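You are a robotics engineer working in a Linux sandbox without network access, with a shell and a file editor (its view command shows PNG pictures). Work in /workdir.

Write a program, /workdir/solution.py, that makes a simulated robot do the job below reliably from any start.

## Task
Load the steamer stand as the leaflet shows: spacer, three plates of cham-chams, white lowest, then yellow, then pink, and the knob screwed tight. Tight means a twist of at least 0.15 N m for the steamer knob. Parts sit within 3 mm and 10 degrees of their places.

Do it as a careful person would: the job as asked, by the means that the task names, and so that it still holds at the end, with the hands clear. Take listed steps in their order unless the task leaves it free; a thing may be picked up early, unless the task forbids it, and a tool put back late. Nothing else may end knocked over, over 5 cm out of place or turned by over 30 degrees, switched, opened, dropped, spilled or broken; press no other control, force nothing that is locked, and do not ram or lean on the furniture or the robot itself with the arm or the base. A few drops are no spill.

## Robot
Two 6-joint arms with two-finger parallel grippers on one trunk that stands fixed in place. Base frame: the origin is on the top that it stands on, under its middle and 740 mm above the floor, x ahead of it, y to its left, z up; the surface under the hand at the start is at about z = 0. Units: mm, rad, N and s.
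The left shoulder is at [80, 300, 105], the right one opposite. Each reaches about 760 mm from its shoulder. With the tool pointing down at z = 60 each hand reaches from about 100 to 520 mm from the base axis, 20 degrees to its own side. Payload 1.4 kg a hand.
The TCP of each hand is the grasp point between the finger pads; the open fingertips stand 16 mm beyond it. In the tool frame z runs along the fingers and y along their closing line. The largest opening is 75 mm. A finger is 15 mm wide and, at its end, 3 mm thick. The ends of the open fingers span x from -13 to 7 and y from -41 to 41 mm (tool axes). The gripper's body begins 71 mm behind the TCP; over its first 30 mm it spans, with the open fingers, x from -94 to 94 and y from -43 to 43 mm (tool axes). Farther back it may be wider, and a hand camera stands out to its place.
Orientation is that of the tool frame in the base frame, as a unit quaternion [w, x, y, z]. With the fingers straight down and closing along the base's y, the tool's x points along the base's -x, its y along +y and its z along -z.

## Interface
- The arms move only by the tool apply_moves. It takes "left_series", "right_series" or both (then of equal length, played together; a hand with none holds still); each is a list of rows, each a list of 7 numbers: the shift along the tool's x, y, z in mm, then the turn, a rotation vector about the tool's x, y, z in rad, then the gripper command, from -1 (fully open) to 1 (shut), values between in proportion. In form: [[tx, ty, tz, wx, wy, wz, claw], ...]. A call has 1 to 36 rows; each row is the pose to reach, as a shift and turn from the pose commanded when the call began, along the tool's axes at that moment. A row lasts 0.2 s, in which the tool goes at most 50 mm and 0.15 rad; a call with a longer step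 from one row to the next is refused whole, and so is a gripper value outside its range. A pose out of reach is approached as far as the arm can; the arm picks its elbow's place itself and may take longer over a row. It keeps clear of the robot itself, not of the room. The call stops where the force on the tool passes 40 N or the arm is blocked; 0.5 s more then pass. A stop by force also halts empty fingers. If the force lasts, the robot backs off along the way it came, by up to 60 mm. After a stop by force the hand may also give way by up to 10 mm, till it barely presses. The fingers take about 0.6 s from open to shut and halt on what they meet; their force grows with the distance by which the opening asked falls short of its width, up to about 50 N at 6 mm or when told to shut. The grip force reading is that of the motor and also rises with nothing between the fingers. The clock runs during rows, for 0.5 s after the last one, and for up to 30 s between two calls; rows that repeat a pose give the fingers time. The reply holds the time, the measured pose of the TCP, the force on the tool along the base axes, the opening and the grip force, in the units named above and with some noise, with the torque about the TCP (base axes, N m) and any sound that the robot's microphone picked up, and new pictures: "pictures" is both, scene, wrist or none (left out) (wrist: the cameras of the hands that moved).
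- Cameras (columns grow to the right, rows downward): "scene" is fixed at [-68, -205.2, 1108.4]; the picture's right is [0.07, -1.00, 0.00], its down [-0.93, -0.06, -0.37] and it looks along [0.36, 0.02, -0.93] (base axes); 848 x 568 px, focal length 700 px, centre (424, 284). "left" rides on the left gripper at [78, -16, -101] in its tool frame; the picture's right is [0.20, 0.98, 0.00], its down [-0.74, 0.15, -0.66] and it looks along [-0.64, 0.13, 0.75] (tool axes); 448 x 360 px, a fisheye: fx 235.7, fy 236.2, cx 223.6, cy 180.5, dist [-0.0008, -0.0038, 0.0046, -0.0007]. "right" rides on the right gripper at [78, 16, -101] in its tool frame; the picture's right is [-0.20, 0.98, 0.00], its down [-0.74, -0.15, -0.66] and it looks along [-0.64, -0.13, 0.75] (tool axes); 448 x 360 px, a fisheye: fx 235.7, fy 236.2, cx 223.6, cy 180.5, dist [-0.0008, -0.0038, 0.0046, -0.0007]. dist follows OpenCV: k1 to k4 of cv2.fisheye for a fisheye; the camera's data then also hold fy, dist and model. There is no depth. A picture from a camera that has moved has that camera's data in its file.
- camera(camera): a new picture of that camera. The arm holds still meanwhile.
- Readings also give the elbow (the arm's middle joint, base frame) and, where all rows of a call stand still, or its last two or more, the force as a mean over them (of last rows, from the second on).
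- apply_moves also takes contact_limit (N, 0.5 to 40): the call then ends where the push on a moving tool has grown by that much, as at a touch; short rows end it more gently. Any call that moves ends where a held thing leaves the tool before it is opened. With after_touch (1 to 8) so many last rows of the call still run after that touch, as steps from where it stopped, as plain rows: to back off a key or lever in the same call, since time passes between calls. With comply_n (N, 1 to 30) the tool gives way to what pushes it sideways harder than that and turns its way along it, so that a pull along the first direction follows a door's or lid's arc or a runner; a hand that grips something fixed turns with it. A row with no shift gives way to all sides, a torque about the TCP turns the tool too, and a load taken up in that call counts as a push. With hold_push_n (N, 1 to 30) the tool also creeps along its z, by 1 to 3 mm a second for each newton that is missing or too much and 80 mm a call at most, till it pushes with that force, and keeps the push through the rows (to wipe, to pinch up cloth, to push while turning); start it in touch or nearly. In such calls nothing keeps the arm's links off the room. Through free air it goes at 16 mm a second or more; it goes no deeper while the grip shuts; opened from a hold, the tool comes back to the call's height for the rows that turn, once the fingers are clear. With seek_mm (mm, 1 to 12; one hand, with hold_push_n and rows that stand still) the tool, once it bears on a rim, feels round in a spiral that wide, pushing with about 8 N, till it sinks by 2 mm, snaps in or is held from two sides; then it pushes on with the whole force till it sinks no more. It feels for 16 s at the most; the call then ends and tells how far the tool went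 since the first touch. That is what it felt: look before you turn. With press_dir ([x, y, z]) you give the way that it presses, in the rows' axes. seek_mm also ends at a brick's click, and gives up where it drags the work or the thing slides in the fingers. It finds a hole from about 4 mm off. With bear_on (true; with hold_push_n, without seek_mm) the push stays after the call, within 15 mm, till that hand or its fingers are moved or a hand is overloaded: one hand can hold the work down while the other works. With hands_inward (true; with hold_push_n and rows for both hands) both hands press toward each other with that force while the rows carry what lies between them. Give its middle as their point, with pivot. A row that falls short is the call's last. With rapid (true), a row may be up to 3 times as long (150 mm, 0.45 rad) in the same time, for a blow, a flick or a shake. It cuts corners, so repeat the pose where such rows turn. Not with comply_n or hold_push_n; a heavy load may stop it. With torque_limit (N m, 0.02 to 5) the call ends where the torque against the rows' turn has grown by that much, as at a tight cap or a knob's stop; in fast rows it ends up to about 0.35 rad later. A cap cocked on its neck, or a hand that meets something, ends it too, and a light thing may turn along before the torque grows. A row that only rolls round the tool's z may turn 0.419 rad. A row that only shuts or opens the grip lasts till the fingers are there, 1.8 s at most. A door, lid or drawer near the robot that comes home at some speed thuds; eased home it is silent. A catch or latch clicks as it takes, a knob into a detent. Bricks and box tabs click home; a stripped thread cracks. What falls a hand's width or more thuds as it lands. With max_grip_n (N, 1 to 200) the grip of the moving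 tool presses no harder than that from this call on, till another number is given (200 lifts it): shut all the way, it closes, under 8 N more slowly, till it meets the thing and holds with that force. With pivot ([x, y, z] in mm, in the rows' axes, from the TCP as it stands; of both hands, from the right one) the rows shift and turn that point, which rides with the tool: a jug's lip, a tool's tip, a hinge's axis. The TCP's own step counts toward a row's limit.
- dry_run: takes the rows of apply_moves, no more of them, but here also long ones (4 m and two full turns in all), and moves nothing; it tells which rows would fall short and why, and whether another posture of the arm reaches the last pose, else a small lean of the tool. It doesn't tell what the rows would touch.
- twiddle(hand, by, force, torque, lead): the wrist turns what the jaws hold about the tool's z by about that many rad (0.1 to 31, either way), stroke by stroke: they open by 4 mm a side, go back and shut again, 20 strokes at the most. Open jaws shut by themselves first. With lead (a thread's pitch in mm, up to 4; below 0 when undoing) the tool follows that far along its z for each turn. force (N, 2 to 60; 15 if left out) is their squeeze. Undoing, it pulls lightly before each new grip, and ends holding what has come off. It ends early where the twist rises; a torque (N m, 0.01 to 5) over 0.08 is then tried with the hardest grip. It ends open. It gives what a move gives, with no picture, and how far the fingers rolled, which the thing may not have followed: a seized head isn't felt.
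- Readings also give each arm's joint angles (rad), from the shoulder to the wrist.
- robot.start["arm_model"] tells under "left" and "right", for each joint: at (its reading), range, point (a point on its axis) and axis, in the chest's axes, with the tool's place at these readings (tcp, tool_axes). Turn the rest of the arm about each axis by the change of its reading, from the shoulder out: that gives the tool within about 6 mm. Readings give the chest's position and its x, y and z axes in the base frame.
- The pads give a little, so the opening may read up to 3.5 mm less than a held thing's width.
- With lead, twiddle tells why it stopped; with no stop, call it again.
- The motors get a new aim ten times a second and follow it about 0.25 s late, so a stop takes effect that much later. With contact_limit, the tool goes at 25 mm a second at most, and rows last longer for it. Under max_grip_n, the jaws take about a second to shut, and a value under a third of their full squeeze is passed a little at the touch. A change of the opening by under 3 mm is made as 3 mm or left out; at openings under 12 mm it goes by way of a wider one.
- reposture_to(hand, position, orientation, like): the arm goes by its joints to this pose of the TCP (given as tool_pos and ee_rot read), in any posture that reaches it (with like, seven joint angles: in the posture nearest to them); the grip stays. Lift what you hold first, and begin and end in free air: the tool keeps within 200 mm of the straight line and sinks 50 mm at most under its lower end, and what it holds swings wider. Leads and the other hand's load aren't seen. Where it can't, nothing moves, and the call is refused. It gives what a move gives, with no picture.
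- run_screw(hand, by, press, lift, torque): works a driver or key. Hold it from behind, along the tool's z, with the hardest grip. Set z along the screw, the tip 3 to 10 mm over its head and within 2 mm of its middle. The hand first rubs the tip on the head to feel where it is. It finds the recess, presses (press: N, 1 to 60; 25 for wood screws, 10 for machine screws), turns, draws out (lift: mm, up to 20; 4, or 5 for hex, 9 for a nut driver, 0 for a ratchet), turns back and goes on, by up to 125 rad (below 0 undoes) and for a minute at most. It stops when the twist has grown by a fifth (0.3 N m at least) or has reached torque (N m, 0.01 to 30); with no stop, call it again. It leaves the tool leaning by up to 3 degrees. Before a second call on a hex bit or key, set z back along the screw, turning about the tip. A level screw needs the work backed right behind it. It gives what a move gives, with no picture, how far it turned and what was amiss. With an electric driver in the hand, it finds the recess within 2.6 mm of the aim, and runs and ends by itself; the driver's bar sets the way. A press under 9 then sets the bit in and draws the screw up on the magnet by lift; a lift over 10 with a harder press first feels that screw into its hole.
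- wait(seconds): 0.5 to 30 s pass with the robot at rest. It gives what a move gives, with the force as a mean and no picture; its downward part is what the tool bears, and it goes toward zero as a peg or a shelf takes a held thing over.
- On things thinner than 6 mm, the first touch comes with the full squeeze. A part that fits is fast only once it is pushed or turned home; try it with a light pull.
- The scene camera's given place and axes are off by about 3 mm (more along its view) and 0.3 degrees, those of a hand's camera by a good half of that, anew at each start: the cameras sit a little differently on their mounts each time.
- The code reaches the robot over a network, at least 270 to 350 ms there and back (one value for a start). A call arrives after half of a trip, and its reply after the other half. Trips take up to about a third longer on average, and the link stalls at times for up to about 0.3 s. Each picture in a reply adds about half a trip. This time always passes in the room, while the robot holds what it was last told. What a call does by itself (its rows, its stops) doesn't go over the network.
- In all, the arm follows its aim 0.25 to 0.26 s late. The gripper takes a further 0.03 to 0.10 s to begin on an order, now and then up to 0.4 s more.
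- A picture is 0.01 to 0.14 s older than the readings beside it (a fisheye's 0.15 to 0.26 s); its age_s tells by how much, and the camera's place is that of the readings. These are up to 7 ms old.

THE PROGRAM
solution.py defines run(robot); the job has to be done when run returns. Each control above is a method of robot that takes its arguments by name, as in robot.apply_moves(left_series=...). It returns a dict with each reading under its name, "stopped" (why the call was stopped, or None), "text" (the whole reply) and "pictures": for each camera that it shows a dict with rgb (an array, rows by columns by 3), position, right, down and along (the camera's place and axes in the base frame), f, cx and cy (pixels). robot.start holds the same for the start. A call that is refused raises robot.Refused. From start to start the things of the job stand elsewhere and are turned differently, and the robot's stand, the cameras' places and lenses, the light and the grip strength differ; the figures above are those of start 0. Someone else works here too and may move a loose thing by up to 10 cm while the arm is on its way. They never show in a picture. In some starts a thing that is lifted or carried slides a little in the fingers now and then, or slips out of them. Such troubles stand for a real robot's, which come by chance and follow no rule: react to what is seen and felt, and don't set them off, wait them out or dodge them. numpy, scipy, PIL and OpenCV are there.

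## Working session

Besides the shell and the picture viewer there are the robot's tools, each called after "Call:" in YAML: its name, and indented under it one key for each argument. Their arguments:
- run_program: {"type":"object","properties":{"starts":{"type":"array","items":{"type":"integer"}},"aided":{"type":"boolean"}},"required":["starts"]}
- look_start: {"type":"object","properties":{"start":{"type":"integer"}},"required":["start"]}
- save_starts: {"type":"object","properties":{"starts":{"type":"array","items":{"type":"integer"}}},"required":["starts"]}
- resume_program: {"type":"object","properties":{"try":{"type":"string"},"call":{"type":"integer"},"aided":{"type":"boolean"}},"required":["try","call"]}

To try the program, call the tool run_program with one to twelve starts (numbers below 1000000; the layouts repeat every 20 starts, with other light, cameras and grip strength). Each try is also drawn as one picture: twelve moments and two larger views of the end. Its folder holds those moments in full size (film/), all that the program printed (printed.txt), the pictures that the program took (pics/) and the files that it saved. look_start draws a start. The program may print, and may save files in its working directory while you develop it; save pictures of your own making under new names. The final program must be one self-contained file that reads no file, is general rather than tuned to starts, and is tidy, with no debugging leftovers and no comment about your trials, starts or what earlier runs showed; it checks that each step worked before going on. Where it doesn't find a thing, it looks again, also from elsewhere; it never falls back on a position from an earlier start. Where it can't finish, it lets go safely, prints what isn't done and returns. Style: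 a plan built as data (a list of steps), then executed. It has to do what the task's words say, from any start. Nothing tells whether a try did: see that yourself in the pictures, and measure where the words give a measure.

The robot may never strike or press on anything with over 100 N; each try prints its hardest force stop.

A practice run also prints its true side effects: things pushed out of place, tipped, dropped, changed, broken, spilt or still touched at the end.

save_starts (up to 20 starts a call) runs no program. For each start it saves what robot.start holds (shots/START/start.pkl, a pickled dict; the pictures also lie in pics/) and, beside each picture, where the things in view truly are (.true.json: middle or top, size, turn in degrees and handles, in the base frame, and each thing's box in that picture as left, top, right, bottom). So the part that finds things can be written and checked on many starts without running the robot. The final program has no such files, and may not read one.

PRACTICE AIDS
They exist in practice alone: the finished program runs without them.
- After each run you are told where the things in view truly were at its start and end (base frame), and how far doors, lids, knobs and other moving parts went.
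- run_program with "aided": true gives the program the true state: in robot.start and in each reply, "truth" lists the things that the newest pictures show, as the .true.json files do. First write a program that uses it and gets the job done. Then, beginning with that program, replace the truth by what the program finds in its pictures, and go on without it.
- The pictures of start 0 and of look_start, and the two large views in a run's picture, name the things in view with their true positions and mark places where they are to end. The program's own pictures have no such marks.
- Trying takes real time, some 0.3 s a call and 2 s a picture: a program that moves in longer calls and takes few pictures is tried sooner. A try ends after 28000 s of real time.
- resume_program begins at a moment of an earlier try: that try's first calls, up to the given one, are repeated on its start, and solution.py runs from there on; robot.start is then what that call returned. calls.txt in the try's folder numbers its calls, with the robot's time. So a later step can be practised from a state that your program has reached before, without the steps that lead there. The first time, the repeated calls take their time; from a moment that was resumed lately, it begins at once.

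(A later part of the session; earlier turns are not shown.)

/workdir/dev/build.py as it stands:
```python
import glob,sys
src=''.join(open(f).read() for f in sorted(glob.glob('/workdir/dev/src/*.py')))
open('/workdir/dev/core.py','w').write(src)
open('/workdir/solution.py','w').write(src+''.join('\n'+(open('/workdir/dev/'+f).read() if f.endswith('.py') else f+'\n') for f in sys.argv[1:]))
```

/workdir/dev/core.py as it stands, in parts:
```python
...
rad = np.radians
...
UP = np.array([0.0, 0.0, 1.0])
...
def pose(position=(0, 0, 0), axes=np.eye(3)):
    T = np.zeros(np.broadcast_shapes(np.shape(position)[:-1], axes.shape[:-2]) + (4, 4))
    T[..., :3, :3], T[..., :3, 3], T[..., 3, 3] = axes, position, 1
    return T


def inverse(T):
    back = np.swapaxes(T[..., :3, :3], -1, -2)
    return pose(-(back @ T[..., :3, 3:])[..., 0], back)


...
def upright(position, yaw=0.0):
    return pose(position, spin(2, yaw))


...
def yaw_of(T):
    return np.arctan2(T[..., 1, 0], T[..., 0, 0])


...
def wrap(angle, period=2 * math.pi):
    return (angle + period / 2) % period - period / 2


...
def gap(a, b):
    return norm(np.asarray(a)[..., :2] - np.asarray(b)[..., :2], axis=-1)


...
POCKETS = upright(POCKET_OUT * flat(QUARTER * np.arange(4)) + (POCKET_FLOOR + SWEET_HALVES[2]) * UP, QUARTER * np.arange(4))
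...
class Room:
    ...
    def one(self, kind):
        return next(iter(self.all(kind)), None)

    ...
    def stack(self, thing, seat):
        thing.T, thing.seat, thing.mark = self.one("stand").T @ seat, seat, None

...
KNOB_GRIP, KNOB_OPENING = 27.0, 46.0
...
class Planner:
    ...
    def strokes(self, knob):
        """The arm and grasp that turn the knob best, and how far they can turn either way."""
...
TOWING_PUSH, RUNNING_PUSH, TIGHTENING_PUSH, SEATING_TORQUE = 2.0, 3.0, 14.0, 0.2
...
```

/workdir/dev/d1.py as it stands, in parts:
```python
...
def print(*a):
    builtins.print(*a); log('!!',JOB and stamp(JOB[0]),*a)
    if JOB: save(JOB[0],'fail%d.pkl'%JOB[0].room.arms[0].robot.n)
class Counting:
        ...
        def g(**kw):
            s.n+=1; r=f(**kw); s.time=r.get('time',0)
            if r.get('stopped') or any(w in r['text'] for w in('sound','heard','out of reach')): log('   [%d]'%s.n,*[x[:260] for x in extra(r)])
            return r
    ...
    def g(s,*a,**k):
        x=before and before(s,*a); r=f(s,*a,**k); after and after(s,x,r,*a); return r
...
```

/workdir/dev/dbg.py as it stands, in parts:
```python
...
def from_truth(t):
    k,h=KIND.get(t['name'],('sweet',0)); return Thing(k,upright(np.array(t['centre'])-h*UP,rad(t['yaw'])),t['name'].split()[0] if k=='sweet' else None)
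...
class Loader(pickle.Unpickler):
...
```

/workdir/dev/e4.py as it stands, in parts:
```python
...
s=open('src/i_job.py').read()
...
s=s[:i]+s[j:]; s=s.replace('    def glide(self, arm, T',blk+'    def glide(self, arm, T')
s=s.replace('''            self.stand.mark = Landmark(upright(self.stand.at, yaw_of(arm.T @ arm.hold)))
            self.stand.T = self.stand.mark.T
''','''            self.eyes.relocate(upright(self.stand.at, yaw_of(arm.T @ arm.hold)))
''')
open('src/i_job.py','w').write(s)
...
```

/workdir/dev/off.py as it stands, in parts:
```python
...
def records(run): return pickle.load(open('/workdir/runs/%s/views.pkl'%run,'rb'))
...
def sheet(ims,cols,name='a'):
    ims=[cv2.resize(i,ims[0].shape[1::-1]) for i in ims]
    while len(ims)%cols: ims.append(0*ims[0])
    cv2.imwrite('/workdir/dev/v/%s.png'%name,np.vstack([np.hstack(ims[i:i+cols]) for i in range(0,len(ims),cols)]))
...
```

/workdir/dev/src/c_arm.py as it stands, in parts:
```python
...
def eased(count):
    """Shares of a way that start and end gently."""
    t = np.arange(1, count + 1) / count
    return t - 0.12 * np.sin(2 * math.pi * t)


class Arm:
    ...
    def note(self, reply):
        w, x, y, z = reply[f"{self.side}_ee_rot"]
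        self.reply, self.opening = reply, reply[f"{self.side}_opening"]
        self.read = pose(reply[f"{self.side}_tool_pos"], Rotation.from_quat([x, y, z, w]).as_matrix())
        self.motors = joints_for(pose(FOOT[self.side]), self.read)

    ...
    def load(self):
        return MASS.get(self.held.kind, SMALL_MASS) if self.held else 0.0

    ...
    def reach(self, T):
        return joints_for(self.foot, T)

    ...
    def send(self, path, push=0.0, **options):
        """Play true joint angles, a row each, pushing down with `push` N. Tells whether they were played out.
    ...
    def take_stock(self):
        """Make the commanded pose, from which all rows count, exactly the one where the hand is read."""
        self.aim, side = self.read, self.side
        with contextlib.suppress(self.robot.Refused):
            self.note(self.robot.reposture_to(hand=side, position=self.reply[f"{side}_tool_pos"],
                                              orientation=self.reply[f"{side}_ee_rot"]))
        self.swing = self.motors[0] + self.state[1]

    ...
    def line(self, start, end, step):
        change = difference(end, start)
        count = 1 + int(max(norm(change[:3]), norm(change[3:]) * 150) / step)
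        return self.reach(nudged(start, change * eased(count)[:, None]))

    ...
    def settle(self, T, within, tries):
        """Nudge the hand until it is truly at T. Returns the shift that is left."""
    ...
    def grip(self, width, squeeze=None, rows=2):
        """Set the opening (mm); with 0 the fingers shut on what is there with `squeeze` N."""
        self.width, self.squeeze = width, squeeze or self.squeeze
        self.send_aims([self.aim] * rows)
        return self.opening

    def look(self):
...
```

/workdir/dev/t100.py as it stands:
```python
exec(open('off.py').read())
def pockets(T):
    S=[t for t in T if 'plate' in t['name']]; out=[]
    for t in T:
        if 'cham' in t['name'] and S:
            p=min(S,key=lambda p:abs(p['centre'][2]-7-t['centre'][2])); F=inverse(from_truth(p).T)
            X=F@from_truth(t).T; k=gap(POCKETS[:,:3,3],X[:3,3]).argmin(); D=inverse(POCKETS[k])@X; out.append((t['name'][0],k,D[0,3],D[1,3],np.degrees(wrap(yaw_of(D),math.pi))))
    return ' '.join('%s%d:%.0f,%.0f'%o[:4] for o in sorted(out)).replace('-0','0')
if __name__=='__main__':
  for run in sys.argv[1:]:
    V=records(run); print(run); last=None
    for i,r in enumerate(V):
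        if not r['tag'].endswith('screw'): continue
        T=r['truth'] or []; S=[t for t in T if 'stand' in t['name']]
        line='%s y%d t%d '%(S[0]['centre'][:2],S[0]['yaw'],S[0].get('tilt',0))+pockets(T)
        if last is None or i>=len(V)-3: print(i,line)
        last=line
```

```bash
cd /workdir/dev; cat > t101.py <<'E'
exec(open('t100.py').read().split("if __name__")[0])
run=sys.argv[1]; V=records(run)
for i,r in enumerate(V):
    if not r['tag'].endswith('screw'): continue
    T=r['truth'] or []; S=[t for t in T if 'stand' in t['name']]
    print(i,'t%.0f'%r['time'],'%s y%d t%d '%(S[0]['centre'][:2],S[0]['yaw'],S[0].get('tilt',0))+pockets(T))
E
python3 t101.py 041_start88 | cut -c1-140; sed -n '/^== 10/,$p' ../runs/041_start88/log.txt | cut -c1-160 | head -24; python3 t101.py 038_start70 | tail -n 3
```

```text
112 t1279 [359.0, 75.0] y-81 t0 p0:-1,-2 p1:0,0 p2:0,0 p3:0,0 w1:0,0 w2:0,-1 y0:-1,0 y1:0,-1 y2:0,0 y3:0,-2
113 t1298 [359.0, 75.0] y-81 t0 p0:-1,-2 p1:0,-1 p2:0,-1 p3:0,-1 w1:0,0 w2:0,-1 y0:-1,0 y1:0,0 y2:0,0 y3:0,-2
114 t1319 [359.0, 75.0] y-81 t0 p0:-2,-1 p1:1,1 p2:0,1 p3:0,0 w1:1,0 w2:0,-1 y0:-1,2 y1:1,1 y2:1,1 y3:-1,-1
115 t1340 [359.0, 75.0] y-81 t0 p0:-2,-2 p1:1,0 p2:0,0 p3:0,0 w1:0,1 w2:1,0 y0:-1,1 y1:1,1 y2:1,1 y3:-1,-1
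116 t1361 [359.0, 75.0] y-81 t0 p0:-2,-2 p1:1,0 p2:0,0 p3:0,0 w1:0,1 w2:1,0 y0:-1,1 y1:1,1 y2:1,1 y3:-1,-1
117 t1382 [359.0, 75.0] y-81 t0 p0:-2,-2 p1:1,0 p2:0,0 p3:0,0 w1:0,1 w2:1,0 y0:-1,1 y1:1,1 y2:1,1 y3:-1,-1
118 t1403 [359.0, 75.0] y-81 t0 p0:-2,-1 p1:1,0 p2:0,0 p3:0,0 w1:0,1 w2:1,0 y0:-1,1 y1:1,1 y2:1,1 y3:0,-1
119 t1424 [359.0, 75.0] y-81 t0 p0:-2,-1 p1:1,0 p2:0,0 p3:0,0 w1:0,1 w2:1,0 y0:-1,1 y1:1,1 y2:1,1 y3:0,-1
120 t1446 [359.0, 75.0] y-81 t0 p0:-2,-1 p1:1,0 p2:0,0 p3:0,0 w1:0,1 w2:1,0 y0:-1,1 y1:1,0 y2:1,1 y3:-1,-1
121 t1464 [359.0, 75.0] y-81 t0 p0:-2,-1 p1:1,0 p2:0,0 p3:0,0 w1:0,1 w2:1,0 y0:0,1 y1:1,0 y2:1,1 y3:-1,-1
122 t1484 [359.0, 75.0] y-81 t0 p0:-2,-1 p1:1,0 p2:0,0 p3:0,0 w1:0,1 w2:1,0 y0:0,1 y1:1,0 y2:1,1 y3:0,-1
123 t1504 [359.0, 75.0] y-81 t0 p0:-2,-1 p1:1,0 p2:0,0 p3:0,0 w1:0,0 w2:1,0 y0:0,1 y1:1,0 y2:1,1 y3:0,-1
124 t1525 [359.0, 75.0] y-81 t0 p0:-2,-1 p1:1,0 p2:0,0 p3:0,0 w1:0,0 w2:1,0 y0:0,1 y1:1,0 y2:1,1 y3:0,-1
125 t1546 [359.0, 75.0] y-81 t0 p0:-2,-1 p1:1,0 p2:0,0 p3:0,0 w1:0,0 w2:1,0 y0:0,1 y1:1,0 y2:1,1 y3:0,-1
126 t1566 [359.0, 75.0] y-81 t0 p0:-2,-1 p1:1,0 p2:0,0 p3:0,0 w1:0,0 w2:1,0 y0:0,1 y1:1,0 y2:1,1 y3:0,-1
127 t1588 [359.0, 75.0] y-81 t0 p0:-2,-1 p1:1,0 p2:0,0 p3:0,0 w1:0,0 w2:1,0 y0:0,1 y1:1,0 y2:1,1 y3:0,-1
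128 t1611 [359.0, 74.0] y-80 t0 p0:-2,-2 p1:0,0 p2:0,0 p3:1,0 w1:0,0 w2:0,0 y0:0,1 y1:0,0 y2:0,0 y3:1,-1
129 t1628 [359.0, 74.0] y-80 t0 p0:-1,-1 p1:1,0 p2:0,0 p3:0,0 w1:0,0 w2:0,0 y0:0,1 y1:0,0 y2:0,0 y3:1,-1
130 t1648 [359.0, 74.0] y-80 t0 p0:-1,-1 p1:1,0 p2:0,0 p3:0,0 w1:0,0 w2:0,0 y0:0,1 y1:0,0 y2:0,0 y3:1,-1
131 t1666 [359.0, 74.0] y-80 t0 p0:-1,-1 p1:1,0 p2:0,-1 p3:0,-1 w1:0,0 w2:0,0 y0:0,1 y1:0,0 y2:0,0 y3:1,-1
132 t1683 [359.0, 74.0] y-80 t0 p0:-2,-2 p1:0,0 p2:0,0 p3:1,-1 w1:0,0 w2:0,0 y0:0,1 y1:0,0 y2:0,0 y3:1,-1
133 t1703 [360.0, 75.0] y-81 t0 p0:1,4 p1:7,-3 p2:3,3 p3:7,-3 w1:0,1 w2:-1,0 y0:-7,4 y1:0,-3 y2:-7,2 y3:-1,-3
134 t1723 [364.0, 76.0] y-176 t0 p0:0,5 p1:8,-3 p2:4,3 p3:7,-4 w1:0,2 w2:1,1 w3:-1,-1 y0:-7,4 y1:0,-3 y2:-7,2 y3:-1,-2
135 t1745 [368.0, 78.0] y81 t0 p0:0,4 p1:7,-3 p2:4,4 p3:7,-3 w0:1,0 w1:0,0 w2:0,0 y0:-7,3 y1:-1,-4 y2:-7,2 y3:-1,-3
== 10 [578 v110 t1243] screw the knob tight
   strokes left tilt 46 [-55.  55.]
[582 v112 t1250] stack [358.9  75.    0.2] y3 TRUE [359.  75. 115.] y-87 t0
   down [-0.2 -0.1 -0. ]
   v112 knob 160.7 stand [358.9  75.    0.2] y2.8 hand [359.2  74.5 187.5] True TRUE [359.  75. 115.] y-85 t1
   v113 knob 160.4 stand [358.9  75.    0.2] y2.8 hand [359.   75.7 186.1] True TRUE [359.  75. 115.] y-83 t1
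   v114 knob 160.1 stand [358.9  75.1   0.2] y2.8 hand [358.3  74.8 185.7] True TRUE [359.  75. 115.] y-82 t1
   v115 knob 159.8 stand [358.9  75.1   0.2] y2.8 hand [358.2  74.9 185.8] True TRUE [359.  75. 115.] y-81 t1
   v116 knob 159.5 stand [358.9  75.1   0.2] y2.8 hand [357.8  74.5 186.4] True TRUE [359.  75. 115.] y-81 t1
   v117 knob 159.2 stand [358.9  75.1   0.2] y2.8 hand [358.2  74.6 184.8] True TRUE [359.  75. 115.] y-81 t1
   v118 knob 158.9 stand [358.9  75.1   0.2] y2.8 hand [358.9  74.3 185.2] True TRUE [359.  75. 115.] y-81 t1
   v119 knob 158.6 stand [358.9  75.1   0.2] y2.8 hand [358.6  74.  185.9] True TRUE [359.  75. 115.] y-81 t1
   v120 knob 158.3 stand [358.9  75.1   0.2] y2.8 hand [358.6  75.2 184.3] True TRUE [359.  75. 115.] y-81 t1
   v121 knob 157.9 stand [358.9  75.1   0.2] y2.8 hand [358.8  74.1 184.1] True TRUE [359.  75. 115.] y-81 t1
   v122 knob 157.6 stand [358.9  75.1   0.2] y2.8 hand [358.   74.6 183.8] True TRUE [359.  75. 115.] y-81 t1
   v123 knob 157.3 stand [358.9  75.1   0.2] y2.8 hand [356.8  74.8 182.8] True TRUE [359.  75. 115.] y-81 t1
   v124 knob 157.0 stand [358.9  75.1   0.2] y2.8 hand [358.7  74.3 182. ] True TRUE [359.  75. 115.] y-81 t1
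   v125 knob 156.7 stand [358.9  75.1   0.2] y2.8 hand [357.7  73.9 183.3] True TRUE [359.  75. 115.] y-81 t1
   v126 knob 156.4 stand [358.9  75.1   0.2] y2.8 hand [358.1  74.8 182.6] True TRUE [359.  75. 115.] y-81 t1
   v127 knob 156.1 stand [358.9  75.1   0.2] y2.8 hand [358.6  74.3 181.2] True TRUE [359.  75. 115.] y-81 t1
   [693] stopped in row 18 (left hand): the torque grew by the amount asked; the commanded pose is now the measured one
   v128 knob 155.8 stand [359.   75.1   0.2] y2.8 hand [358.   75.7 181.9] True TRUE [360.  74. 115.] y-80 t1
   [702] stopped in row 4 (left hand): the torque grew by the amount asked; the commanded pose is now the measured one
   v129 knob 155.8 stand [359.   75.    0.1] y2.8 hand [359.1  75.7 182.6] True TRUE [359.  74. 115.] y-80 t1
116 t1508 [402.0, 304.0] y-95 t0 p0:-1,0 p1:0,1 p3:-3,-1 w0:0,0 w1:0,0 w2:-1,-1 w3:-1,-1 y0:1,1 y1:0,0 y2:0,-1 y3:0,0
117 t1532 [405.0, 305.0] y174 t0 p0:-1,1 p1:0,1 p3:-3,-1 w0:0,0 w1:0,1 w2:-1,-1 w3:-1,0 y0:1,1 y1:-1,0 y2:-1,0 y3:0,1
118 t1552 [407.0, 312.0] y116 t0 p0:-1,1 p1:0,2 p3:-3,-1 w0:1,0 w1:0,1 w2:-1,0 w3:0,1 y0:1,0 y1:0,1 y2:0,-1 y3:5,3
```

```bash
cd /workdir/dev; python3 - <<'E'
exec(open('off.py').read())
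V=records('041_start88')
for i in (131,132,133,134):
    print(i,[(t['name'][:9].strip()[-5:] if 'cham' in t['name'] else t['name'][-5:],[int(x) for x in t['centre']],int(t['yaw']),t['tilt']) for t in V[i]['truth'] if 'white' not in t['name']])
sheet([cv2.resize(V[i]['pic']['rgb'][::-1,::-1,::-1],None,fx=1.5,fy=1.5) for i in (132,133)],2)
E
grep -n -E "^ *7(2[5-9]|3[0-6])" ../runs/041_start88/calls.txt | cut -c1-250
```

```text
131 [('stand', [359, 74, 84], -80, 0), ('leeve', [359, 74, 23], -80, 3), ('plate', [359, 74, 55], 10, 2), ('plate', [359, 74, 95], 10, 2), ('ow ch', [351, 119, 87], 100, 2), ('ow ch', [404, 83, 88], 10, 2), ('ow ch', [366, 28, 90], -79, 2), ('ow ch', [314, 66, 88], 10, 2), ('plate', [359, 74, 135], -80, 2), (' cham', [314, 67, 128], 10, 2), (' cham', [366, 30, 129], 100, 178), (' cham', [352, 119, 127], 100, 2), (' cham', [405, 82, 128], 9, 2), (' knob', [359, 74, 172], 43, 0)]
132 [('stand', [359, 74, 84], -80, 0), ('leeve', [359, 74, 23], -80, 3), ('plate', [359, 74, 55], 10, 2), ('plate', [359, 74, 95], 10, 2), ('ow ch', [351, 119, 87], 100, 2), ('ow ch', [404, 83, 88], 10, 2), ('ow ch', [366, 28, 90], -79, 2), ('ow ch', [314, 66, 88], 10, 2), ('plate', [360, 74, 135], -80, 2), (' cham', [314, 67, 128], 10, 2), (' cham', [366, 30, 129], 100, 178), (' cham', [352, 119, 127], 100, 2), (' cham', [405, 82, 128], 9, 2), (' knob', [359, 74, 172], 14, 0)]
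133 [('stand', [360, 75, 84], -81, 0), ('leeve', [359, 75, 23], -82, 4), ('plate', [359, 75, 55], 8, 2), ('plate', [359, 75, 95], 8, 1), ('ow ch', [356, 121, 87], 98, 1), ('ow ch', [397, 84, 88], 9, 1), ('ow ch', [362, 30, 89], -82, 1), ('ow ch', [321, 68, 88], 8, 1), ('plate', [359, 75, 135], -82, 1), (' cham', [306, 71, 128], 8, 1), (' cham', [369, 29, 129], 98, 179), (' cham', [349, 123, 128], 98, 1), (' cham', [412, 79, 129], 8, 1), (' knob', [360, 75, 171], -81, 0)]
134 [('stand', [364, 76, 84], -176, 0), ('leeve', [364, 76, 23], -177, 4), ('plate', [364, 76, 55], -87, 2), ('plate', [364, 77, 95], -87, 1), ('ow ch', [410, 76, 87], 3, 1), ('ow ch', [370, 38, 88], -87, 1), ('ow ch', [319, 77, 89], -176, 1), ('ow ch', [360, 116, 88], -86, 1), ('plate', [363, 77, 135], -177, 0), (' cham', [364, 130, 128], -87, 0), (' cham', [317, 70, 129], 3, 180), (' cham', [413, 83, 128], 3, 0), (' cham', [363, 23, 129], -87, 0)]
725:725 1677.0 s apply_moves
726:726 1678.6 s apply_moves
727:727 1682.0 s apply_moves
728:728 1683.1 s apply_moves
729:729 1685.4 s apply_moves
730:730 1690.0 s apply_moves
731:731 1691.0 s reposture_to
732:732 1694.5 s apply_moves
733:733 1695.9 s apply_moves
734:734 1702.4 s apply_moves
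735:735 1703.4 s apply_moves
736:736 1705.7 s apply_moves
```

View /workdir/dev/v/a.png

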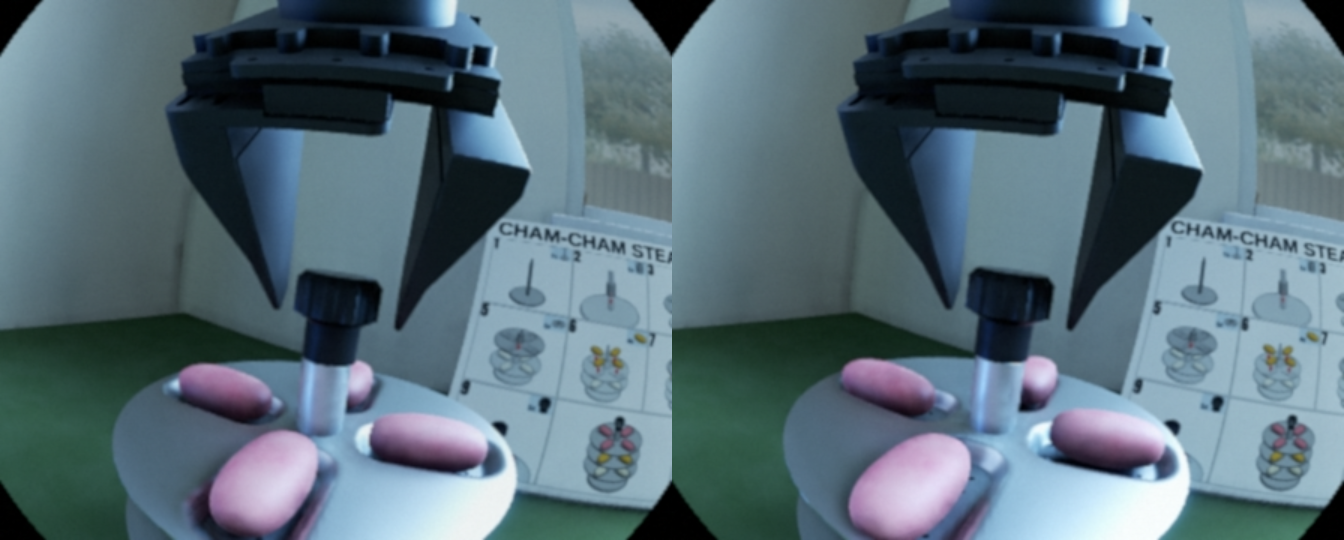

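```bash
cd /workdir/dev; cat > d5.py <<'E'
def pockets(T):
    S=[t for t in T if 'plate' in t['name']]; out=[]
    for t in T:
        if 'cham' in t['name'] and S:
            p=min(S,key=lambda p:abs(p['centre'][2]-7-t['centre'][2])); F=inverse(from_truth(p).T)
            X=F@from_truth(t).T; k=gap(POCKETS[:,:3,3],X[:3,3]).argmin(); D=inverse(POCKETS[k])@X; out.append((t['name'][0],k,D[0,3],D[1,3]))
    return ' '.join('%s%d:%.0f,%.0f'%o[:4] for o in sorted(out) if o[0]!='w').replace('-0','0')
def status(a,tag=''):
    r=a.reply; T=r['truth']; g=lambda n:' '.join('y%d/t%d'%(t['yaw'],t['tilt']) for t in T if n in t['name'])
    builtins.print(tag,'t%.0f'%r['time'],'h%.0f'%np.degrees(yaw_of(a.T)),'F',np.round(r[a.side+'_wrist_force']).astype(int).tolist(),'Tz',r[a.side+'_ft_torque'][2],'K',g('steamer knob'),'S',g('stand'),'P',g('plate'),pockets(T),'STOP'*bool(r['stopped']))
def restore(robot,folder,name):
    job=Loader(open('/workdir/runs/%s/%s.pkl'%(folder,name),'rb')).load(); robot=Counting(robot)
    for a in job.room.arms: a.robot=robot; a.note(robot.start); a.aim=a.read; a.swing=a.motors[0]
    return job
E
cat > x1.py <<'E'
def run(robot):
    job=restore(robot,'041_start88','state10'); knob=job.room.one('knob'); job.room.stack(knob,pose(155.2*UP))
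    arm,grasp,low,high=job.planner.strokes(knob); yaw=yaw_of(grasp); arm.width=KNOB_OPENING; arm.take_stock()
    at=lambda turn: upright(knob.at,turn)@grasp
    arm.settle(at(high),0.8,4); status(arm,'begin')
    arm.grip(0,50,4); status(arm,'gripped')
    arm.send(arm.reach(at(np.full(4,high))),PUSH*np.array([.33,.66,1,1])); status(arm,'push')
    for k in range(11):
        arm.send(arm.reach(at(high-rad(10)*(k+eased(4)))),PUSH); status(arm,k)
    arm.send(arm.reach(at(np.full(4,low))),PUSH*np.array([.66,.33,0,0])); status(arm,'unpush')
    arm.grip(KNOB_OPENING,200,3); status(arm,'open')
E
python3 build.py dbg.py d1.py d5.py x1.py "PUSH=14"; sed -n '720,728p' ../runs/041_start88/calls.txt; ls ../runs/041_start88 | head -30
```

```text
720 1667.7 s apply_moves
721 1668.7 s apply_moves
722 1670.8 s apply_moves
723 1672.5 s apply_moves
724 1673.5 s reposture_to
725 1677.0 s apply_moves
726 1678.6 s apply_moves
727 1682.0 s apply_moves
728 1683.1 s apply_moves
calls.txt
film
film.png
log.txt
pics
printed.txt
solution.py
state0.pkl
state1.pkl
state10.pkl
state11.pkl
state12.pkl
state2.pkl
state3.pkl
state4.pkl
state5.pkl
state6.pkl
state7.pkl
state8.pkl
state9.pkl
views.pkl
```

Call:
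resume_program:
  try: "041_start88"
  call: 728
  aided: true

```text
start 88: the program ran to its end; ended at 1711 s after 17 calls; force stops 0; side effects: none; picture: runs/042_start88/film.png
truly, at the start (base frame, mm): steamer stand middle [359.0, 75.0, 84.0], turned -81.0 degrees; spacer sleeve middle [191.0, 132.0, 12.0], turned -96.0 degrees; steamer plate middle [239.0, 287.0, 20.0], turned 33.0 degrees; white cham-cham middle [482.0, 99.0, 10.0], turned 113.0 degrees; white cham-cham middle [385.0, -119.0, 22.0], turned -66.0 degrees; white cham-cham middle [331.0, -50.0, 12.0], turned -175.0 degrees; steamer plate middle [407.0, 499.0, 20.0], turned 3.0 degrees; yellow cham-cham middle [142.0, 1.0, 10.0], turned -24.0 degrees; yellow cham-cham middle [234.0, -148.0, 22.0], turned -21.0 degrees; yellow cham-cham middle [302.0, -294.0, 22.0], turned 178.0 degrees; yellow cham-cham middle [385.0, -44.0, 10.0], turned 86.0 degrees; steamer plate middle [610.0, 232.0, 20.0], turned -90.0 degrees; pink cham-cham middle [247.0, -343.0, 10.0], turned 5.0 degrees; pink cham-cham middle [459.0, -319.0, 10.0], turned 54.0 degrees; pink cham-cham middle [423.0, 244.0, 10.0], turned 61.0 degrees; pink cham-cham middle [243.0, 70.0, 10.0], turned 82.0 degrees
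truly, at the end (base frame, mm): steamer stand middle [363.0, 79.0, 84.0], turned -91.0 degrees; steamer plate middle [363.0, 79.0, 55.0], turned -1.0 degrees; white cham-cham middle [361.0, 34.0, 50.0], turned -90.0 degrees; white cham-cham middle [317.0, 80.0, 48.0], turned 180.0 degrees; steamer plate middle [363.0, 79.0, 95.0], turned -1.0 degrees; yellow cham-cham middle [360.0, 33.0, 89.0], turned -91.0 degrees; yellow cham-cham middle [316.0, 80.0, 88.0], turned -1.0 degrees; steamer plate middle [363.0, 79.0, 135.0], turned -92.0 degrees; pink cham-cham middle [314.0, 81.0, 128.0], turned -1.0 degrees; pink cham-cham middle [360.0, 34.0, 129.0], turned 89.0 degrees; pink cham-cham middle [363.0, 125.0, 128.0], turned 88.0 degrees; pink cham-cham middle [410.0, 77.0, 128.0], turned -2.0 degrees; steamer knob middle [363.0, 79.0, 171.0], turned -95.0 degrees; dough board middle [319.0, -182.0, 6.0], turned -95.0 degrees; steamer leaflet middle [634.0, -172.0, 133.0], turned -92.0 degrees; pot lid middle [208.0, -465.0, 10.0], turned 90.0 degrees
begin t1686 h-162 F [-2, 4, -3] Tz -0.03 K  S y-80/t0 P y10/t2 y10/t2 y-80/t2 p0:-2,-2 p1:0,0 p2:0,0 p3:1,-1 y0:0,1 y1:0,0 y2:0,0 y3:1,-1 
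gripped t1688 h-161 F [-1, 2, 0] Tz 0.02 K  S y-80/t0 P y10/t2 y10/t2 y-80/t2 p0:-2,-2 p1:0,0 p2:0,0 p3:1,-1 y0:0,1 y1:0,0 y2:0,0 y3:1,-1 
push t1690 h-162 F [-1, -2, 14] Tz 0.06 K  S y-80/t0 P y10/t2 y10/t2 y-80/t2 p0:-2,-2 p1:0,0 p2:0,0 p3:1,-1 y0:0,1 y1:0,0 y2:0,0 y3:1,-1 
0 t1691 h-172 F [1, -2, 14] Tz 0.11 K  S y-80/t0 P y10/t2 y10/t2 y-80/t2 p0:-2,-2 p1:0,0 p2:0,0 p3:1,-1 y0:0,1 y1:0,0 y2:0,0 y3:1,-1 
1 t1693 h178 F [-1, 0, 12] Tz 0.1 K  S y-80/t0 P y10/t2 y10/t2 y-80/t2 p0:-2,-2 p1:0,0 p2:0,0 p3:1,-1 y0:0,1 y1:0,0 y2:0,0 y3:1,-1 
2 t1694 h168 F [1, -2, 13] Tz 0.1 K  S y-80/t0 P y10/t2 y10/t2 y-80/t2 p0:-2,-2 p1:1,0 p2:0,0 p3:0,-1 y0:-1,1 y1:0,0 y2:1,0 y3:1,-1 
3 t1696 h158 F [1, -3, 13] Tz 0.11 K  S y-80/t0 P y10/t2 y10/t2 y-80/t1 p0:-2,-2 p1:1,0 p2:0,0 p3:1,-1 y0:-1,0 y1:0,0 y2:1,0 y3:1,-1 
4 t1698 h148 F [0, -2, 13] Tz 0.14 K  S y-80/t0 P y10/t2 y10/t2 y-80/t1 p0:-2,-2 p1:1,0 p2:0,0 p3:1,-1 y0:-1,0 y1:0,0 y2:1,0 y3:1,-1 
5 t1699 h139 F [0, -2, 12] Tz 0.17 K  S y-80/t0 P y10/t2 y10/t2 y-80/t1 p0:-2,-2 p1:1,0 p2:0,0 p3:1,-1 y0:-1,0 y1:0,0 y2:1,0 y3:1,-1 
6 t1701 h129 F [-4, 0, 9] Tz 0.32 K  S y-80/t0 P y10/t2 y10/t2 y-81/t1 p0:-2,-1 p1:1,1 p2:0,1 p3:1,0 y0:-1,0 y1:0,0 y2:1,0 y3:1,-1 
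7 t1703 h119 F [-2, -1, 11] Tz 0.22 K  S y-80/t0 P y10/t2 y10/t2 y-81/t1 p0:-2,-2 p1:1,1 p2:0,1 p3:1,0 y0:-1,0 y1:0,0 y2:1,0 y3:0,-2 
8 t1704 h109 F [-4, 0, 10] Tz 0.3 K  S y-80/t0 P y9/t2 y9/t1 y-81/t1 p0:-2,-1 p1:1,0 p2:0,1 p3:2,0 y0:-1,1 y1:0,1 y2:1,1 y3:0,-1 
9 t1706 h100 F [-3, -1, 12] Tz 0.34 K  S y-85/t0 P y5/t2 y5/t1 y-85/t0 p0:-2,-2 p1:1,0 p2:0,1 p3:2,-1 y0:-2,1 y1:0,0 y2:0,0 y3:0,-1 
10 t1708 h90 F [-1, -1, 12] Tz 0.4 K  S y-90/t0 P y-1/t2 y-1/t1 y-91/t0 p0:-2,-2 p1:2,0 p2:0,1 p3:2,-1 y0:-1,1 y1:0,0 y2:1,1 y3:0,-1 
unpush t1709 h89 F [-1, -1, -1] Tz 0.09 K  S y-91/t0 P y-1/t2 y-1/t1 y-92/t0 p0:-1,-1 p1:1,0 p2:0,2 p3:3,0 y0:-2,1 y1:0,0 y2:1,0 y3:0,-2 
open t1711 h88 F [0, 1, -2] Tz 0.03 K  S y-91/t0 P y-1/t2 y-1/t1 y-92/t0 p0:-1,-1 p1:1,0 p2:0,2 p3:3,0 y0:-2,1 y1:0,0 y2:1,0 y3:0,-2
```

```bash
cd /workdir/dev; cat > x2.py <<'E'
def run(robot):
    job=restore(robot,'041_start88','state10'); knob=job.room.one('knob'); job.room.stack(knob,pose(155.2*UP))
    arm,grasp,low,high=job.planner.strokes(knob); yaw=yaw_of(grasp); arm.width=KNOB_OPENING
    at=lambda turn: upright(knob.at,turn)@grasp
    if STOCK: arm.take_stock()
    n=arm.note
    def note(r): n(r); status(arm,'>')
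    def twist(end, push, **limit):
            start = wrap(yaw_of(arm.T) - yaw)
            turns = np.r_[[start] * 3, start + (end - start) * eased(2 + int(abs(end - start) / 0.09)), [end] * 3]
            ramp = np.minimum(np.arange(1, len(turns) + 1), np.arange(len(turns))[::-1]) / 3
            return arm.send(arm.reach(at(turns)), push * np.minimum(ramp, 1), **limit)
    arm.settle(at(high),0.8,2); arm.note=note
    for k in range(2):
        arm.grip(0,50,4)
        if not twist(low, TIGHTENING_PUSH, torque_limit=SEATING_TORQUE): twist(max(wrap(yaw_of(arm.T) - yaw) - rad(30), low), TIGHTENING_PUSH)
        arm.grip(KNOB_OPENING,200,3); twist(high,0)
E
python3 build.py dbg.py d1.py d5.py x2.py "STOCK=1"
```

```text
(no output)
```

Call:
resume_program:
  try: "041_start88"
  call: 728
  aided: true

```text
start 88: the program ran to its end; ended at 1723 s after 13 calls; force stops 0; side effects: none; picture: runs/043_start88/film.png
truly, at the start (base frame, mm): steamer stand middle [359.0, 75.0, 84.0], turned -81.0 degrees; spacer sleeve middle [191.0, 132.0, 12.0], turned -96.0 degrees; steamer plate middle [239.0, 287.0, 20.0], turned 33.0 degrees; white cham-cham middle [482.0, 99.0, 10.0], turned 113.0 degrees; white cham-cham middle [385.0, -119.0, 22.0], turned -66.0 degrees; white cham-cham middle [331.0, -50.0, 12.0], turned -175.0 degrees; steamer plate middle [407.0, 499.0, 20.0], turned 3.0 degrees; yellow cham-cham middle [142.0, 1.0, 10.0], turned -24.0 degrees; yellow cham-cham middle [234.0, -148.0, 22.0], turned -21.0 degrees; yellow cham-cham middle [302.0, -294.0, 22.0], turned 178.0 degrees; yellow cham-cham middle [385.0, -44.0, 10.0], turned 86.0 degrees; steamer plate middle [610.0, 232.0, 20.0], turned -90.0 degrees; pink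 cham-cham middle [247.0, -343.0, 10.0], turned 5.0 degrees; pink cham-cham middle [459.0, -319.0, 10.0], turned 54.0 degrees; pink cham-cham middle [423.0, 244.0, 10.0], turned 61.0 degrees; pink cham-cham middle [243.0, 70.0, 10.0], turned 82.0 degrees
truly, at the end (base frame, mm): steamer stand middle [365.0, 78.0, 84.0], turned -170.0 degrees; steamer plate middle [365.0, 78.0, 55.0], turned -81.0 degrees; white cham-cham middle [320.0, 72.0, 50.0], turned -169.0 degrees; white cham-cham middle [357.0, 124.0, 48.0], turned 101.0 degrees; white cham-cham middle [372.0, 32.0, 48.0], turned -81.0 degrees; steamer plate middle [365.0, 78.0, 95.0], turned -81.0 degrees; yellow cham-cham middle [374.0, 40.0, 88.0], turned -80.0 degrees; yellow cham-cham middle [320.0, 74.0, 89.0], turned -170.0 degrees; yellow cham-cham middle [356.0, 117.0, 88.0], turned -81.0 degrees; steamer plate middle [364.0, 78.0, 135.0], turned -171.0 degrees; pink cham-cham middle [359.0, 131.0, 128.0], turned -81.0 degrees; pink cham-cham middle [317.0, 67.0, 129.0], turned 9.0 degrees; pink cham-cham middle [413.0, 90.0, 128.0], turned 9.0 degrees; pink cham-cham middle [369.0, 25.0, 128.0], turned -81.0 degrees; steamer knob middle [365.0, 78.0, 171.0], turned 180.0 degrees; dough board middle [319.0, -182.0, 6.0], turned -95.0 degrees
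> t1689 h-162 F [0, 0, 0] Tz 0.0 K y14/t0 S y-80/t0 P y10/t2 y10/t2 y-80/t2 p0:-1,-1 p1:1,0 p2:0,-1 p3:0,-1 y2:0,0 y3:1,-1 
> t1693 h141 F [2, -2, 2] Tz -0.07 K y-43/t0 S y-78/t0 P y12/t2 y12/t2 y-78/t1 p0:-1,-1 p1:1,-1 p2:-1,0 p3:0,0 y2:0,0 y3:1,-1 STOP
> t1694 h141 F [0, -1, 1] Tz 0.01 K y-43/t0 S y-78/t0 P y12/t2 y12/t2 y-78/t1 p0:-1,-1 p1:1,-1 p2:-1,1 p3:0,0 y2:0,0 y3:1,-1 
> t1698 h111 F [-1, -1, -2] Tz 0.2 K y-73/t0 S y-80/t0 P y10/t2 y10/t2 y-81/t1 p0:-2,-2 p1:1,1 p2:0,1 p3:2,0 y2:1,1 y3:0,-2 
> t1699 h111 F [-1, 0, -1] Tz 0.04 K y-73/t0 S y-80/t0 P y10/t2 y10/t1 y-81/t1 p0:1,4 p1:7,-3 p2:3,4 p3:7,-3 y2:-5,2 y3:0,-4 
> t1705 h-162 F [0, 2, -1] Tz 0.02 K y-73/t0 S y-80/t0 P y10/t2 y10/t1 y-81/t1 p0:1,4 p1:7,-3 p2:4,4 p3:7,-3 y2:-6,2 y3:-1,-4 
> t1707 h-162 F [-1, 0, 1] Tz -0.01 K y-73/t0 S y-80/t0 P y10/t2 y10/t1 y-81/t1 p0:1,4 p1:7,-3 p2:4,4 p3:7,-3 y2:-6,2 y3:-1,-4 
> t1714 h90 F [1, -1, 1] Tz 0.24 K y180/t0 S y-170/t0 P y-81/t2 y-81/t1 y-171/t0 p0:2,4 p1:7,-3 p2:4,4 p3:7,-3 y2:-6,3 y3:-1,-3 
> t1716 h89 F [0, 0, 0] Tz 0.07 K y180/t0 S y-170/t0 P y-81/t2 y-81/t1 y-171/t0 p0:2,4 p1:7,-3 p2:4,4 p3:7,-3 y2:-6,3 y3:-1,-3 
> t1722 h-162 F [0, 2, -1] Tz -0.03 K y180/t0 S y-170/t0 P y-81/t2 y-81/t1 y-171/t0 p0:2,4 p1:7,-3 p2:4,4 p3:7,-3 y2:-6,3 y3:-1,-3
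```

```bash
cd /workdir/dev; cat > t102.py <<'E'
exec(open('off.py').read())
for run in sys.argv[1:]:
    V=records(run); I=[i for i,r in enumerate(V) if r['tag'].endswith('screw')]; out=[]
    for i in (I[0],I[-5],I[-2],I[-1]):
        T=V[i]['truth']; S=[t for t in T if 'stand' in t['name']][0]
        out.append(' '.join('%s%+d/%d'%(t['name'].split()[-1][0],wrap(t['yaw']-S['yaw'],90 if 'knob' not in t['name'] else 360),t['tilt']) for t in T if any(w in t['name'] for w in('plate','sleeve','steamer knob'))))
    print(run[-2:],' | '.join(out))
E
python3 t102.py 041_start{88,99,81,80,87,92,96} 038_start{69,70,71,73,74,75,77,78}
python3 - <<'E'
exec(open('/workdir/dev/off.py').read())
V=records('041_start88'); last=None
for i,r in enumerate(V[:118]):
    T=r['truth'] or []; S=[t for t in T if 'stand' in t['name']]
    if not S: continue
    S=S[0]; line=' '.join('%s%+d/%d'%(t['name'].split()[-1][0],wrap(t['yaw']-S['yaw'],90),t['tilt']) for t in T if any(w in t['name'] for w in('plate','sleeve')) and gap(t['centre'],S['centre'])<10)
    if line!=last and line.startswith('s'): print(i,'t%d'%r['time'],r['tag'],line); last=line
E
```

```text
88 s-3/2 p-3/1 p-3/1 p-4/1 k-88/0 | s+0/3 p+0/2 p+0/2 p+0/2 k+123/0 | s-1/4 p-1/2 p-1/1 p-1/0 | s+0/4 p+0/2 p+0/1 p-1/0
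99 s+1/3 p+0/2 p-1/2 p-1/2 | s+0/3 p+0/2 p+0/2 p+0/2 | s+0/3 p-1/2 p-1/1 p-1/2 | s+0/4 p+0/2 p-1/1 p-1/2
81 s+1/3 p-7/0 p-6/1 p-5/1 | s+1/3 p+0/1 p+0/1 p+0/2 | s+0/4 p+0/1 p+0/1 p+0/2 | s+0/4 p+0/0 p+0/1 p+0/2
80 s-1/3 p+6/1 p+6/1 p+5/1 | s-1/3 p+0/1 p+0/1 p+0/2 | s-1/3 p+0/2 p+0/1 p+0/2 | s-1/4 p-1/1 p-1/1 p+0/2
87 s+1/3 p-3/1 p-4/1 p-5/1 | s+0/3 p+0/2 p+0/2 p+0/2 | s+0/3 p+0/2 p+0/2 p+0/1 | s+0/4 p+0/2 p+0/2 p+0/1
92 s+1/3 p-6/0 p-5/1 p-4/1 | s+0/3 p+0/2 p+0/2 p+0/2 | s+0/4 p+0/1 p+0/1 p+0/2 | s+0/4 p+0/1 p+0/1 p+0/2
96 s+0/3 p-1/2 p-1/1 p-1/1 | s+0/3 p+0/2 p+0/2 p+0/2 | s+0/3 p+0/2 p+0/2 p+0/2 | s+0/4 p+0/2 p+0/1 p-1/1
69 s-1/3 p+0/2 p+3/1 p+4/1 | s+0/3 p+0/2 p+1/2 p+1/2 | s+0/3 p+0/2 p+0/2 p+0/2 | s+0/4 p+0/2 p+0/2 p+0/1
70 s-1/3 p+2/1 p+2/1 p+1/1 | s+0/3 p+0/2 p+0/2 p+0/2 | s+0/4 p+0/1 p+0/1 p+0/2 | s+0/4 p-1/1 p-1/1 p-1/2
71 s+0/3 p-3/1 p-2/1 p-2/1 | s+0/3 p+0/2 p+1/2 p+0/2 | s+0/3 p+0/2 p+0/2 p+0/2 | s+0/4 p-1/1 p+0/2 p+0/2
73 s+0/3 p+4/1 p-4/1 p+5/1 | s+0/3 p+1/2 p-5/1 p+3/1 | s+0/3 p+0/2 p-4/1 p+3/1 | s+0/4 p+0/2 p-5/0 p+2/1
74 s+1/3 p+0/2 p-1/1 p-1/2 | s+0/3 p+0/2 p+0/2 p+0/2 | s+0/3 p+0/2 p+0/2 p+0/2 | s-1/4 p-1/2 p-1/1 p-1/2
75 s+0/3 p-4/1 p-4/1 p-5/1 | s+0/3 p+0/2 p+0/2 p+0/2 | s+0/3 p+0/2 p+0/2 p+0/2 | s+0/4 p+0/1 p+0/2 p-1/2
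77 s+1/3 p-4/1 p-5/1 p-5/1 | s+0/3 p+0/2 p+0/2 p+0/2 | s+1/3 p+0/2 p+0/2 p+1/2 | s+0/3 p-1/2 p-1/1 p+0/2
78 s+0/3 p+0/2 p+6/1 p+6/1 | s+0/3 p-1/2 p+2/1 p+3/1 | s+0/4 p-1/1 p+1/0 p+2/1 | s-1/4 p-2/1 p+0/0 p+1/1
30 t256 g/inspect s-7/0
31 t277 g/sight_stack s-6/1
39 t358 g/inspect s-6/1 p-7/1
47 t463 g/look_back s-6/1 p-7/0
53 t524 g/look_back s-6/1 p-7/1
59 t615 g/look_back s-6/1 p-6/1
63 t658 g/inspect s-6/1 p-6/1 p-7/1
64 t683 g/sight_stack s-6/1 p-6/1 p-6/0
71 t768 g/look_back s-6/1 p-6/1 p-6/1
77 t847 g/look_back s-6/1 p-6/1 p-6/0
87 t960 g/inspect s-6/1 p-6/1 p-6/0 p-6/0
88 t981 g/sight_stack s-5/1 p-6/1 p-6/1 p-6/0
92 t1026 g/look_back s-5/1 p-5/1 p-6/1 p-6/1
110 t1246 g/sight_stack s-5/2 p-5/1 p-5/0 p-6/0
112 t1279 g/screw s-3/2 p-3/1 p-3/1 p-4/1
113 t1298 g/screw s-2/3 p-2/1 p-2/1 p-2/1
114 t1319 g/screw s-1/3 p+0/1 p-1/1 p-1/1
115 t1340 g/screw s+0/3 p+0/1 p+0/1 p+0/1
```

```bash
cd /workdir/dev; cat > x3.py <<'E'
def run(robot):
    job=restore(robot,'041_start88','state10'); knob=job.room.one('knob'); job.room.stack(knob,pose(155.2*UP))
    arm,grasp,low,high=job.planner.strokes(knob); yaw=yaw_of(grasp); arm.width=KNOB_OPENING
    at=lambda turn: upright(knob.at,turn)@grasp
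    arm.take_stock()
    def twist(end, push, **limit):
            start = wrap(yaw_of(arm.T) - yaw)
            turns = np.r_[[start] * 3, start + (end - start) * eased(2 + int(abs(end - start) / 0.09)), [end] * 3]
            ramp = np.minimum(np.arange(1, len(turns) + 1), np.arange(len(turns))[::-1]) / 3
            return arm.send(arm.reach(at(turns)), push * np.minimum(ramp, 1), **limit)
    arm.settle(at(high),0.8,2); arm.look()
    for k in ANGLES:
        arm.grip(0,50,4); twist(high-rad(k),14); status(arm,'%d held'%k)
        arm.grip(KNOB_OPENING,200,3); arm.grip(KNOB_OPENING,200,10); status(arm,'%d open'%k)
E
python3 build.py dbg.py d1.py d5.py x3.py "ANGLES=[50,62,70,78,84,90,96,103,110]"
```

```text
(no output)
```

Call:
resume_program:
  try: "041_start88"
  call: 728
  aided: true

```text
start 88: the program ran to its end; ended at 1772 s after 39 calls; force stops 0; side effects: none; picture: runs/044_start88/film.png
truly, at the start (base frame, mm): steamer stand middle [359.0, 75.0, 84.0], turned -81.0 degrees; spacer sleeve middle [191.0, 132.0, 12.0], turned -96.0 degrees; steamer plate middle [239.0, 287.0, 20.0], turned 33.0 degrees; white cham-cham middle [482.0, 99.0, 10.0], turned 113.0 degrees; white cham-cham middle [385.0, -119.0, 22.0], turned -66.0 degrees; white cham-cham middle [331.0, -50.0, 12.0], turned -175.0 degrees; steamer plate middle [407.0, 499.0, 20.0], turned 3.0 degrees; yellow cham-cham middle [142.0, 1.0, 10.0], turned -24.0 degrees; yellow cham-cham middle [234.0, -148.0, 22.0], turned -21.0 degrees; yellow cham-cham middle [302.0, -294.0, 22.0], turned 178.0 degrees; yellow cham-cham middle [385.0, -44.0, 10.0], turned 86.0 degrees; steamer plate middle [610.0, 232.0, 20.0], turned -90.0 degrees; pink cham-cham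 middle [247.0, -343.0, 10.0], turned 5.0 degrees; pink cham-cham middle [459.0, -319.0, 10.0], turned 54.0 degrees; pink cham-cham middle [423.0, 244.0, 10.0], turned 61.0 degrees; pink cham-cham middle [243.0, 70.0, 10.0], turned 82.0 degrees
truly, at the end (base frame, mm): steamer stand middle [361.0, 79.0, 84.0], turned -89.0 degrees; steamer plate middle [361.0, 79.0, 55.0], turned 1.0 degrees; white cham-cham middle [360.0, 34.0, 50.0], turned -88.0 degrees; white cham-cham middle [315.0, 79.0, 48.0], turned -178.0 degrees; steamer plate middle [361.0, 79.0, 95.0], turned 1.0 degrees; yellow cham-cham middle [358.0, 34.0, 89.0], turned -89.0 degrees; yellow cham-cham middle [321.0, 77.0, 88.0], turned 0.0 degrees; steamer plate middle [361.0, 79.0, 135.0], turned -90.0 degrees; pink cham-cham middle [308.0, 82.0, 128.0], turned 0.0 degrees; pink cham-cham middle [365.0, 28.0, 129.0], turned 90.0 degrees; pink cham-cham middle [357.0, 131.0, 128.0], turned 90.0 degrees; pink cham-cham middle [414.0, 75.0, 129.0], turned 0.0 degrees; steamer knob middle [361.0, 79.0, 171.0], turned -91.0 degrees; dough board middle [319.0, -182.0, 6.0], turned -95.0 degrees; steamer leaflet middle [634.0, -172.0, 133.0], turned -92.0 degrees; pot lid middle [208.0, -465.0, 10.0], turned 90.0 degrees
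50 held t1693 h148 F [0, -2, 0] Tz 0.13 K y-36/t0 S y-80/t0 P y10/t2 y10/t2 y-80/t1 p0:-2,-2 p1:1,0 p2:0,0 p3:1,-1 y2:1,0 y3:1,-1 
50 open t1698 h148 F [1, -1, 0] Tz 0.0 K y-37/t0 S y-80/t0 P y10/t2 y10/t2 y-80/t1 p0:-2,-2 p1:1,0 p2:0,0 p3:1,-1 y2:1,0 y3:1,-1 
62 held t1703 h137 F [-2, 0, 1] Tz 0.08 K y-47/t0 S y-80/t0 P y10/t2 y10/t2 y-80/t1 p0:-2,-2 p1:1,0 p2:0,0 p3:1,-1 y2:1,0 y3:0,-2 
62 open t1707 h137 F [-1, 0, 0] Tz 0.04 K y-47/t0 S y-80/t0 P y10/t2 y10/t2 y-80/t1 p0:-2,-2 p1:1,0 p2:0,0 p3:1,-1 y2:1,0 y3:0,-2 
70 held t1712 h128 F [-4, 2, 0] Tz 0.15 K y-55/t0 S y-80/t0 P y10/t2 y10/t2 y-81/t1 p0:-2,-2 p1:0,1 p2:0,1 p3:1,0 y2:1,0 y3:-1,-2 
70 open t1716 h128 F [0, -1, -1] Tz 0.06 K y-55/t0 S y-80/t0 P y10/t2 y10/t2 y-81/t1 p0:-2,-2 p1:0,1 p2:0,1 p3:1,0 y2:1,0 y3:-1,-2 
78 held t1721 h121 F [-1, -1, -1] Tz 0.07 K y-62/t0 S y-80/t0 P y9/t2 y10/t2 y-81/t1 p0:-2,-2 p1:2,0 p2:1,3 p3:4,-2 y2:1,0 y3:-1,-3 
78 open t1726 h120 F [-2, 0, -1] Tz 0.04 K y-62/t0 S y-80/t0 P y9/t2 y10/t1 y-81/t1 p0:4,3 p1:7,-3 p2:5,4 p3:7,-3 y2:-5,1 y3:-1,-4 
84 held t1731 h115 F [-4, -1, 0] Tz 0.17 K y-68/t0 S y-81/t0 P y9/t2 y9/t1 y-81/t1 p0:4,3 p1:7,-3 p2:6,4 p3:7,-3 y2:-5,1 y3:-2,-4 
84 open t1735 h114 F [-3, 0, -1] Tz 0.02 K y-68/t0 S y-81/t0 P y9/t2 y9/t1 y-81/t1 p0:4,3 p1:7,-3 p2:6,4 p3:7,-3 y2:-5,1 y3:-2,-4 
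90 held t1740 h109 F [1, 0, 2] Tz 0.19 K y-74/t0 S y-81/t0 P y8/t2 y9/t1 y-82/t0 p0:4,4 p1:7,-3 p2:6,4 p3:7,-3 y2:-6,2 y3:-1,-4 
90 open t1744 h109 F [0, -1, 1] Tz 0.07 K y-74/t0 S y-81/t0 P y8/t2 y9/t1 y-82/t0 p0:4,4 p1:7,-3 p2:6,4 p3:7,-3 y2:-6,2 y3:-1,-4 
96 held t1749 h103 F [-6, -1, -5] Tz 0.25 K y-79/t0 S y-83/t0 P y6/t2 y6/t1 y-84/t0 p0:4,4 p1:7,-4 p2:7,5 p3:7,-4 y2:-6,2 y3:-1,-4 
96 open t1754 h102 F [0, 0, -1] Tz -0.01 K y-79/t0 S y-83/t0 P y6/t2 y6/t1 y-84/t0 p0:5,4 p1:7,-4 p2:6,4 p3:7,-3 y2:-6,2 y3:-1,-4 
103 held t1758 h97 F [-5, 1, -1] Tz 0.2 K y-85/t0 S y-85/t0 P y5/t2 y5/t1 y-85/t0 p0:5,4 p1:7,-4 p2:6,3 p3:7,-5 y2:-6,1 y3:-1,-4 
103 open t1763 h95 F [-1, 0, -1] Tz 0.03 K y-85/t0 S y-85/t0 P y5/t2 y5/t1 y-86/t0 p0:4,4 p1:7,-3 p2:6,4 p3:7,-4 y2:-6,1 y3:-1,-4 
110 held t1768 h89 F [-2, 0, 1] Tz 0.17 K y-91/t0 S y-89/t0 P y1/t2 y1/t1 y-90/t0 p0:5,4 p1:7,-4 p2:6,4 p3:7,-3 y2:-6,1 y3:-1,-4 
110 open t1772 h88 F [0, 0, -1] Tz 0.03 K y-91/t0 S y-89/t0 P y1/t2 y1/t1 y-90/t0 p0:5,4 p1:7,-4 p2:6,4 p3:7,-3 y2:-6,1 y3:-1,-4
```

```bash
cd /workdir/dev; cat > x4.py <<'E'
def run(robot):
    job=restore(robot,'041_start88','state10'); knob=job.room.one('knob'); job.room.stack(knob,pose(155.2*UP))
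    arm,grasp,low,high=job.planner.strokes(knob); yaw=yaw_of(grasp); arm.width=KNOB_OPENING
    at=lambda turn: upright(knob.at,turn)@grasp
    arm.take_stock(); arm.settle(at(high),0.8,2); arm.look(); arm.grip(0,50,4)
    end=high-rad(80); turns=np.r_[[high]*3,high+(end-high)*eased(18)]
    arm.send(arm.reach(at(turns)),14*np.minimum(np.arange(1,22)/3,1)); status(arm,'there')
    for push in (14,14,7,7,3,3,0,0):
        arm.send(arm.reach(at(np.full(10,end))),push); status(arm,'push %d'%push)
    arm.grip(KNOB_OPENING,200,3); status(arm,'open'); arm.grip(KNOB_OPENING,200,10); status(arm,'open')
E
python3 build.py dbg.py d1.py d5.py x4.py
```

```text
(no output)
```

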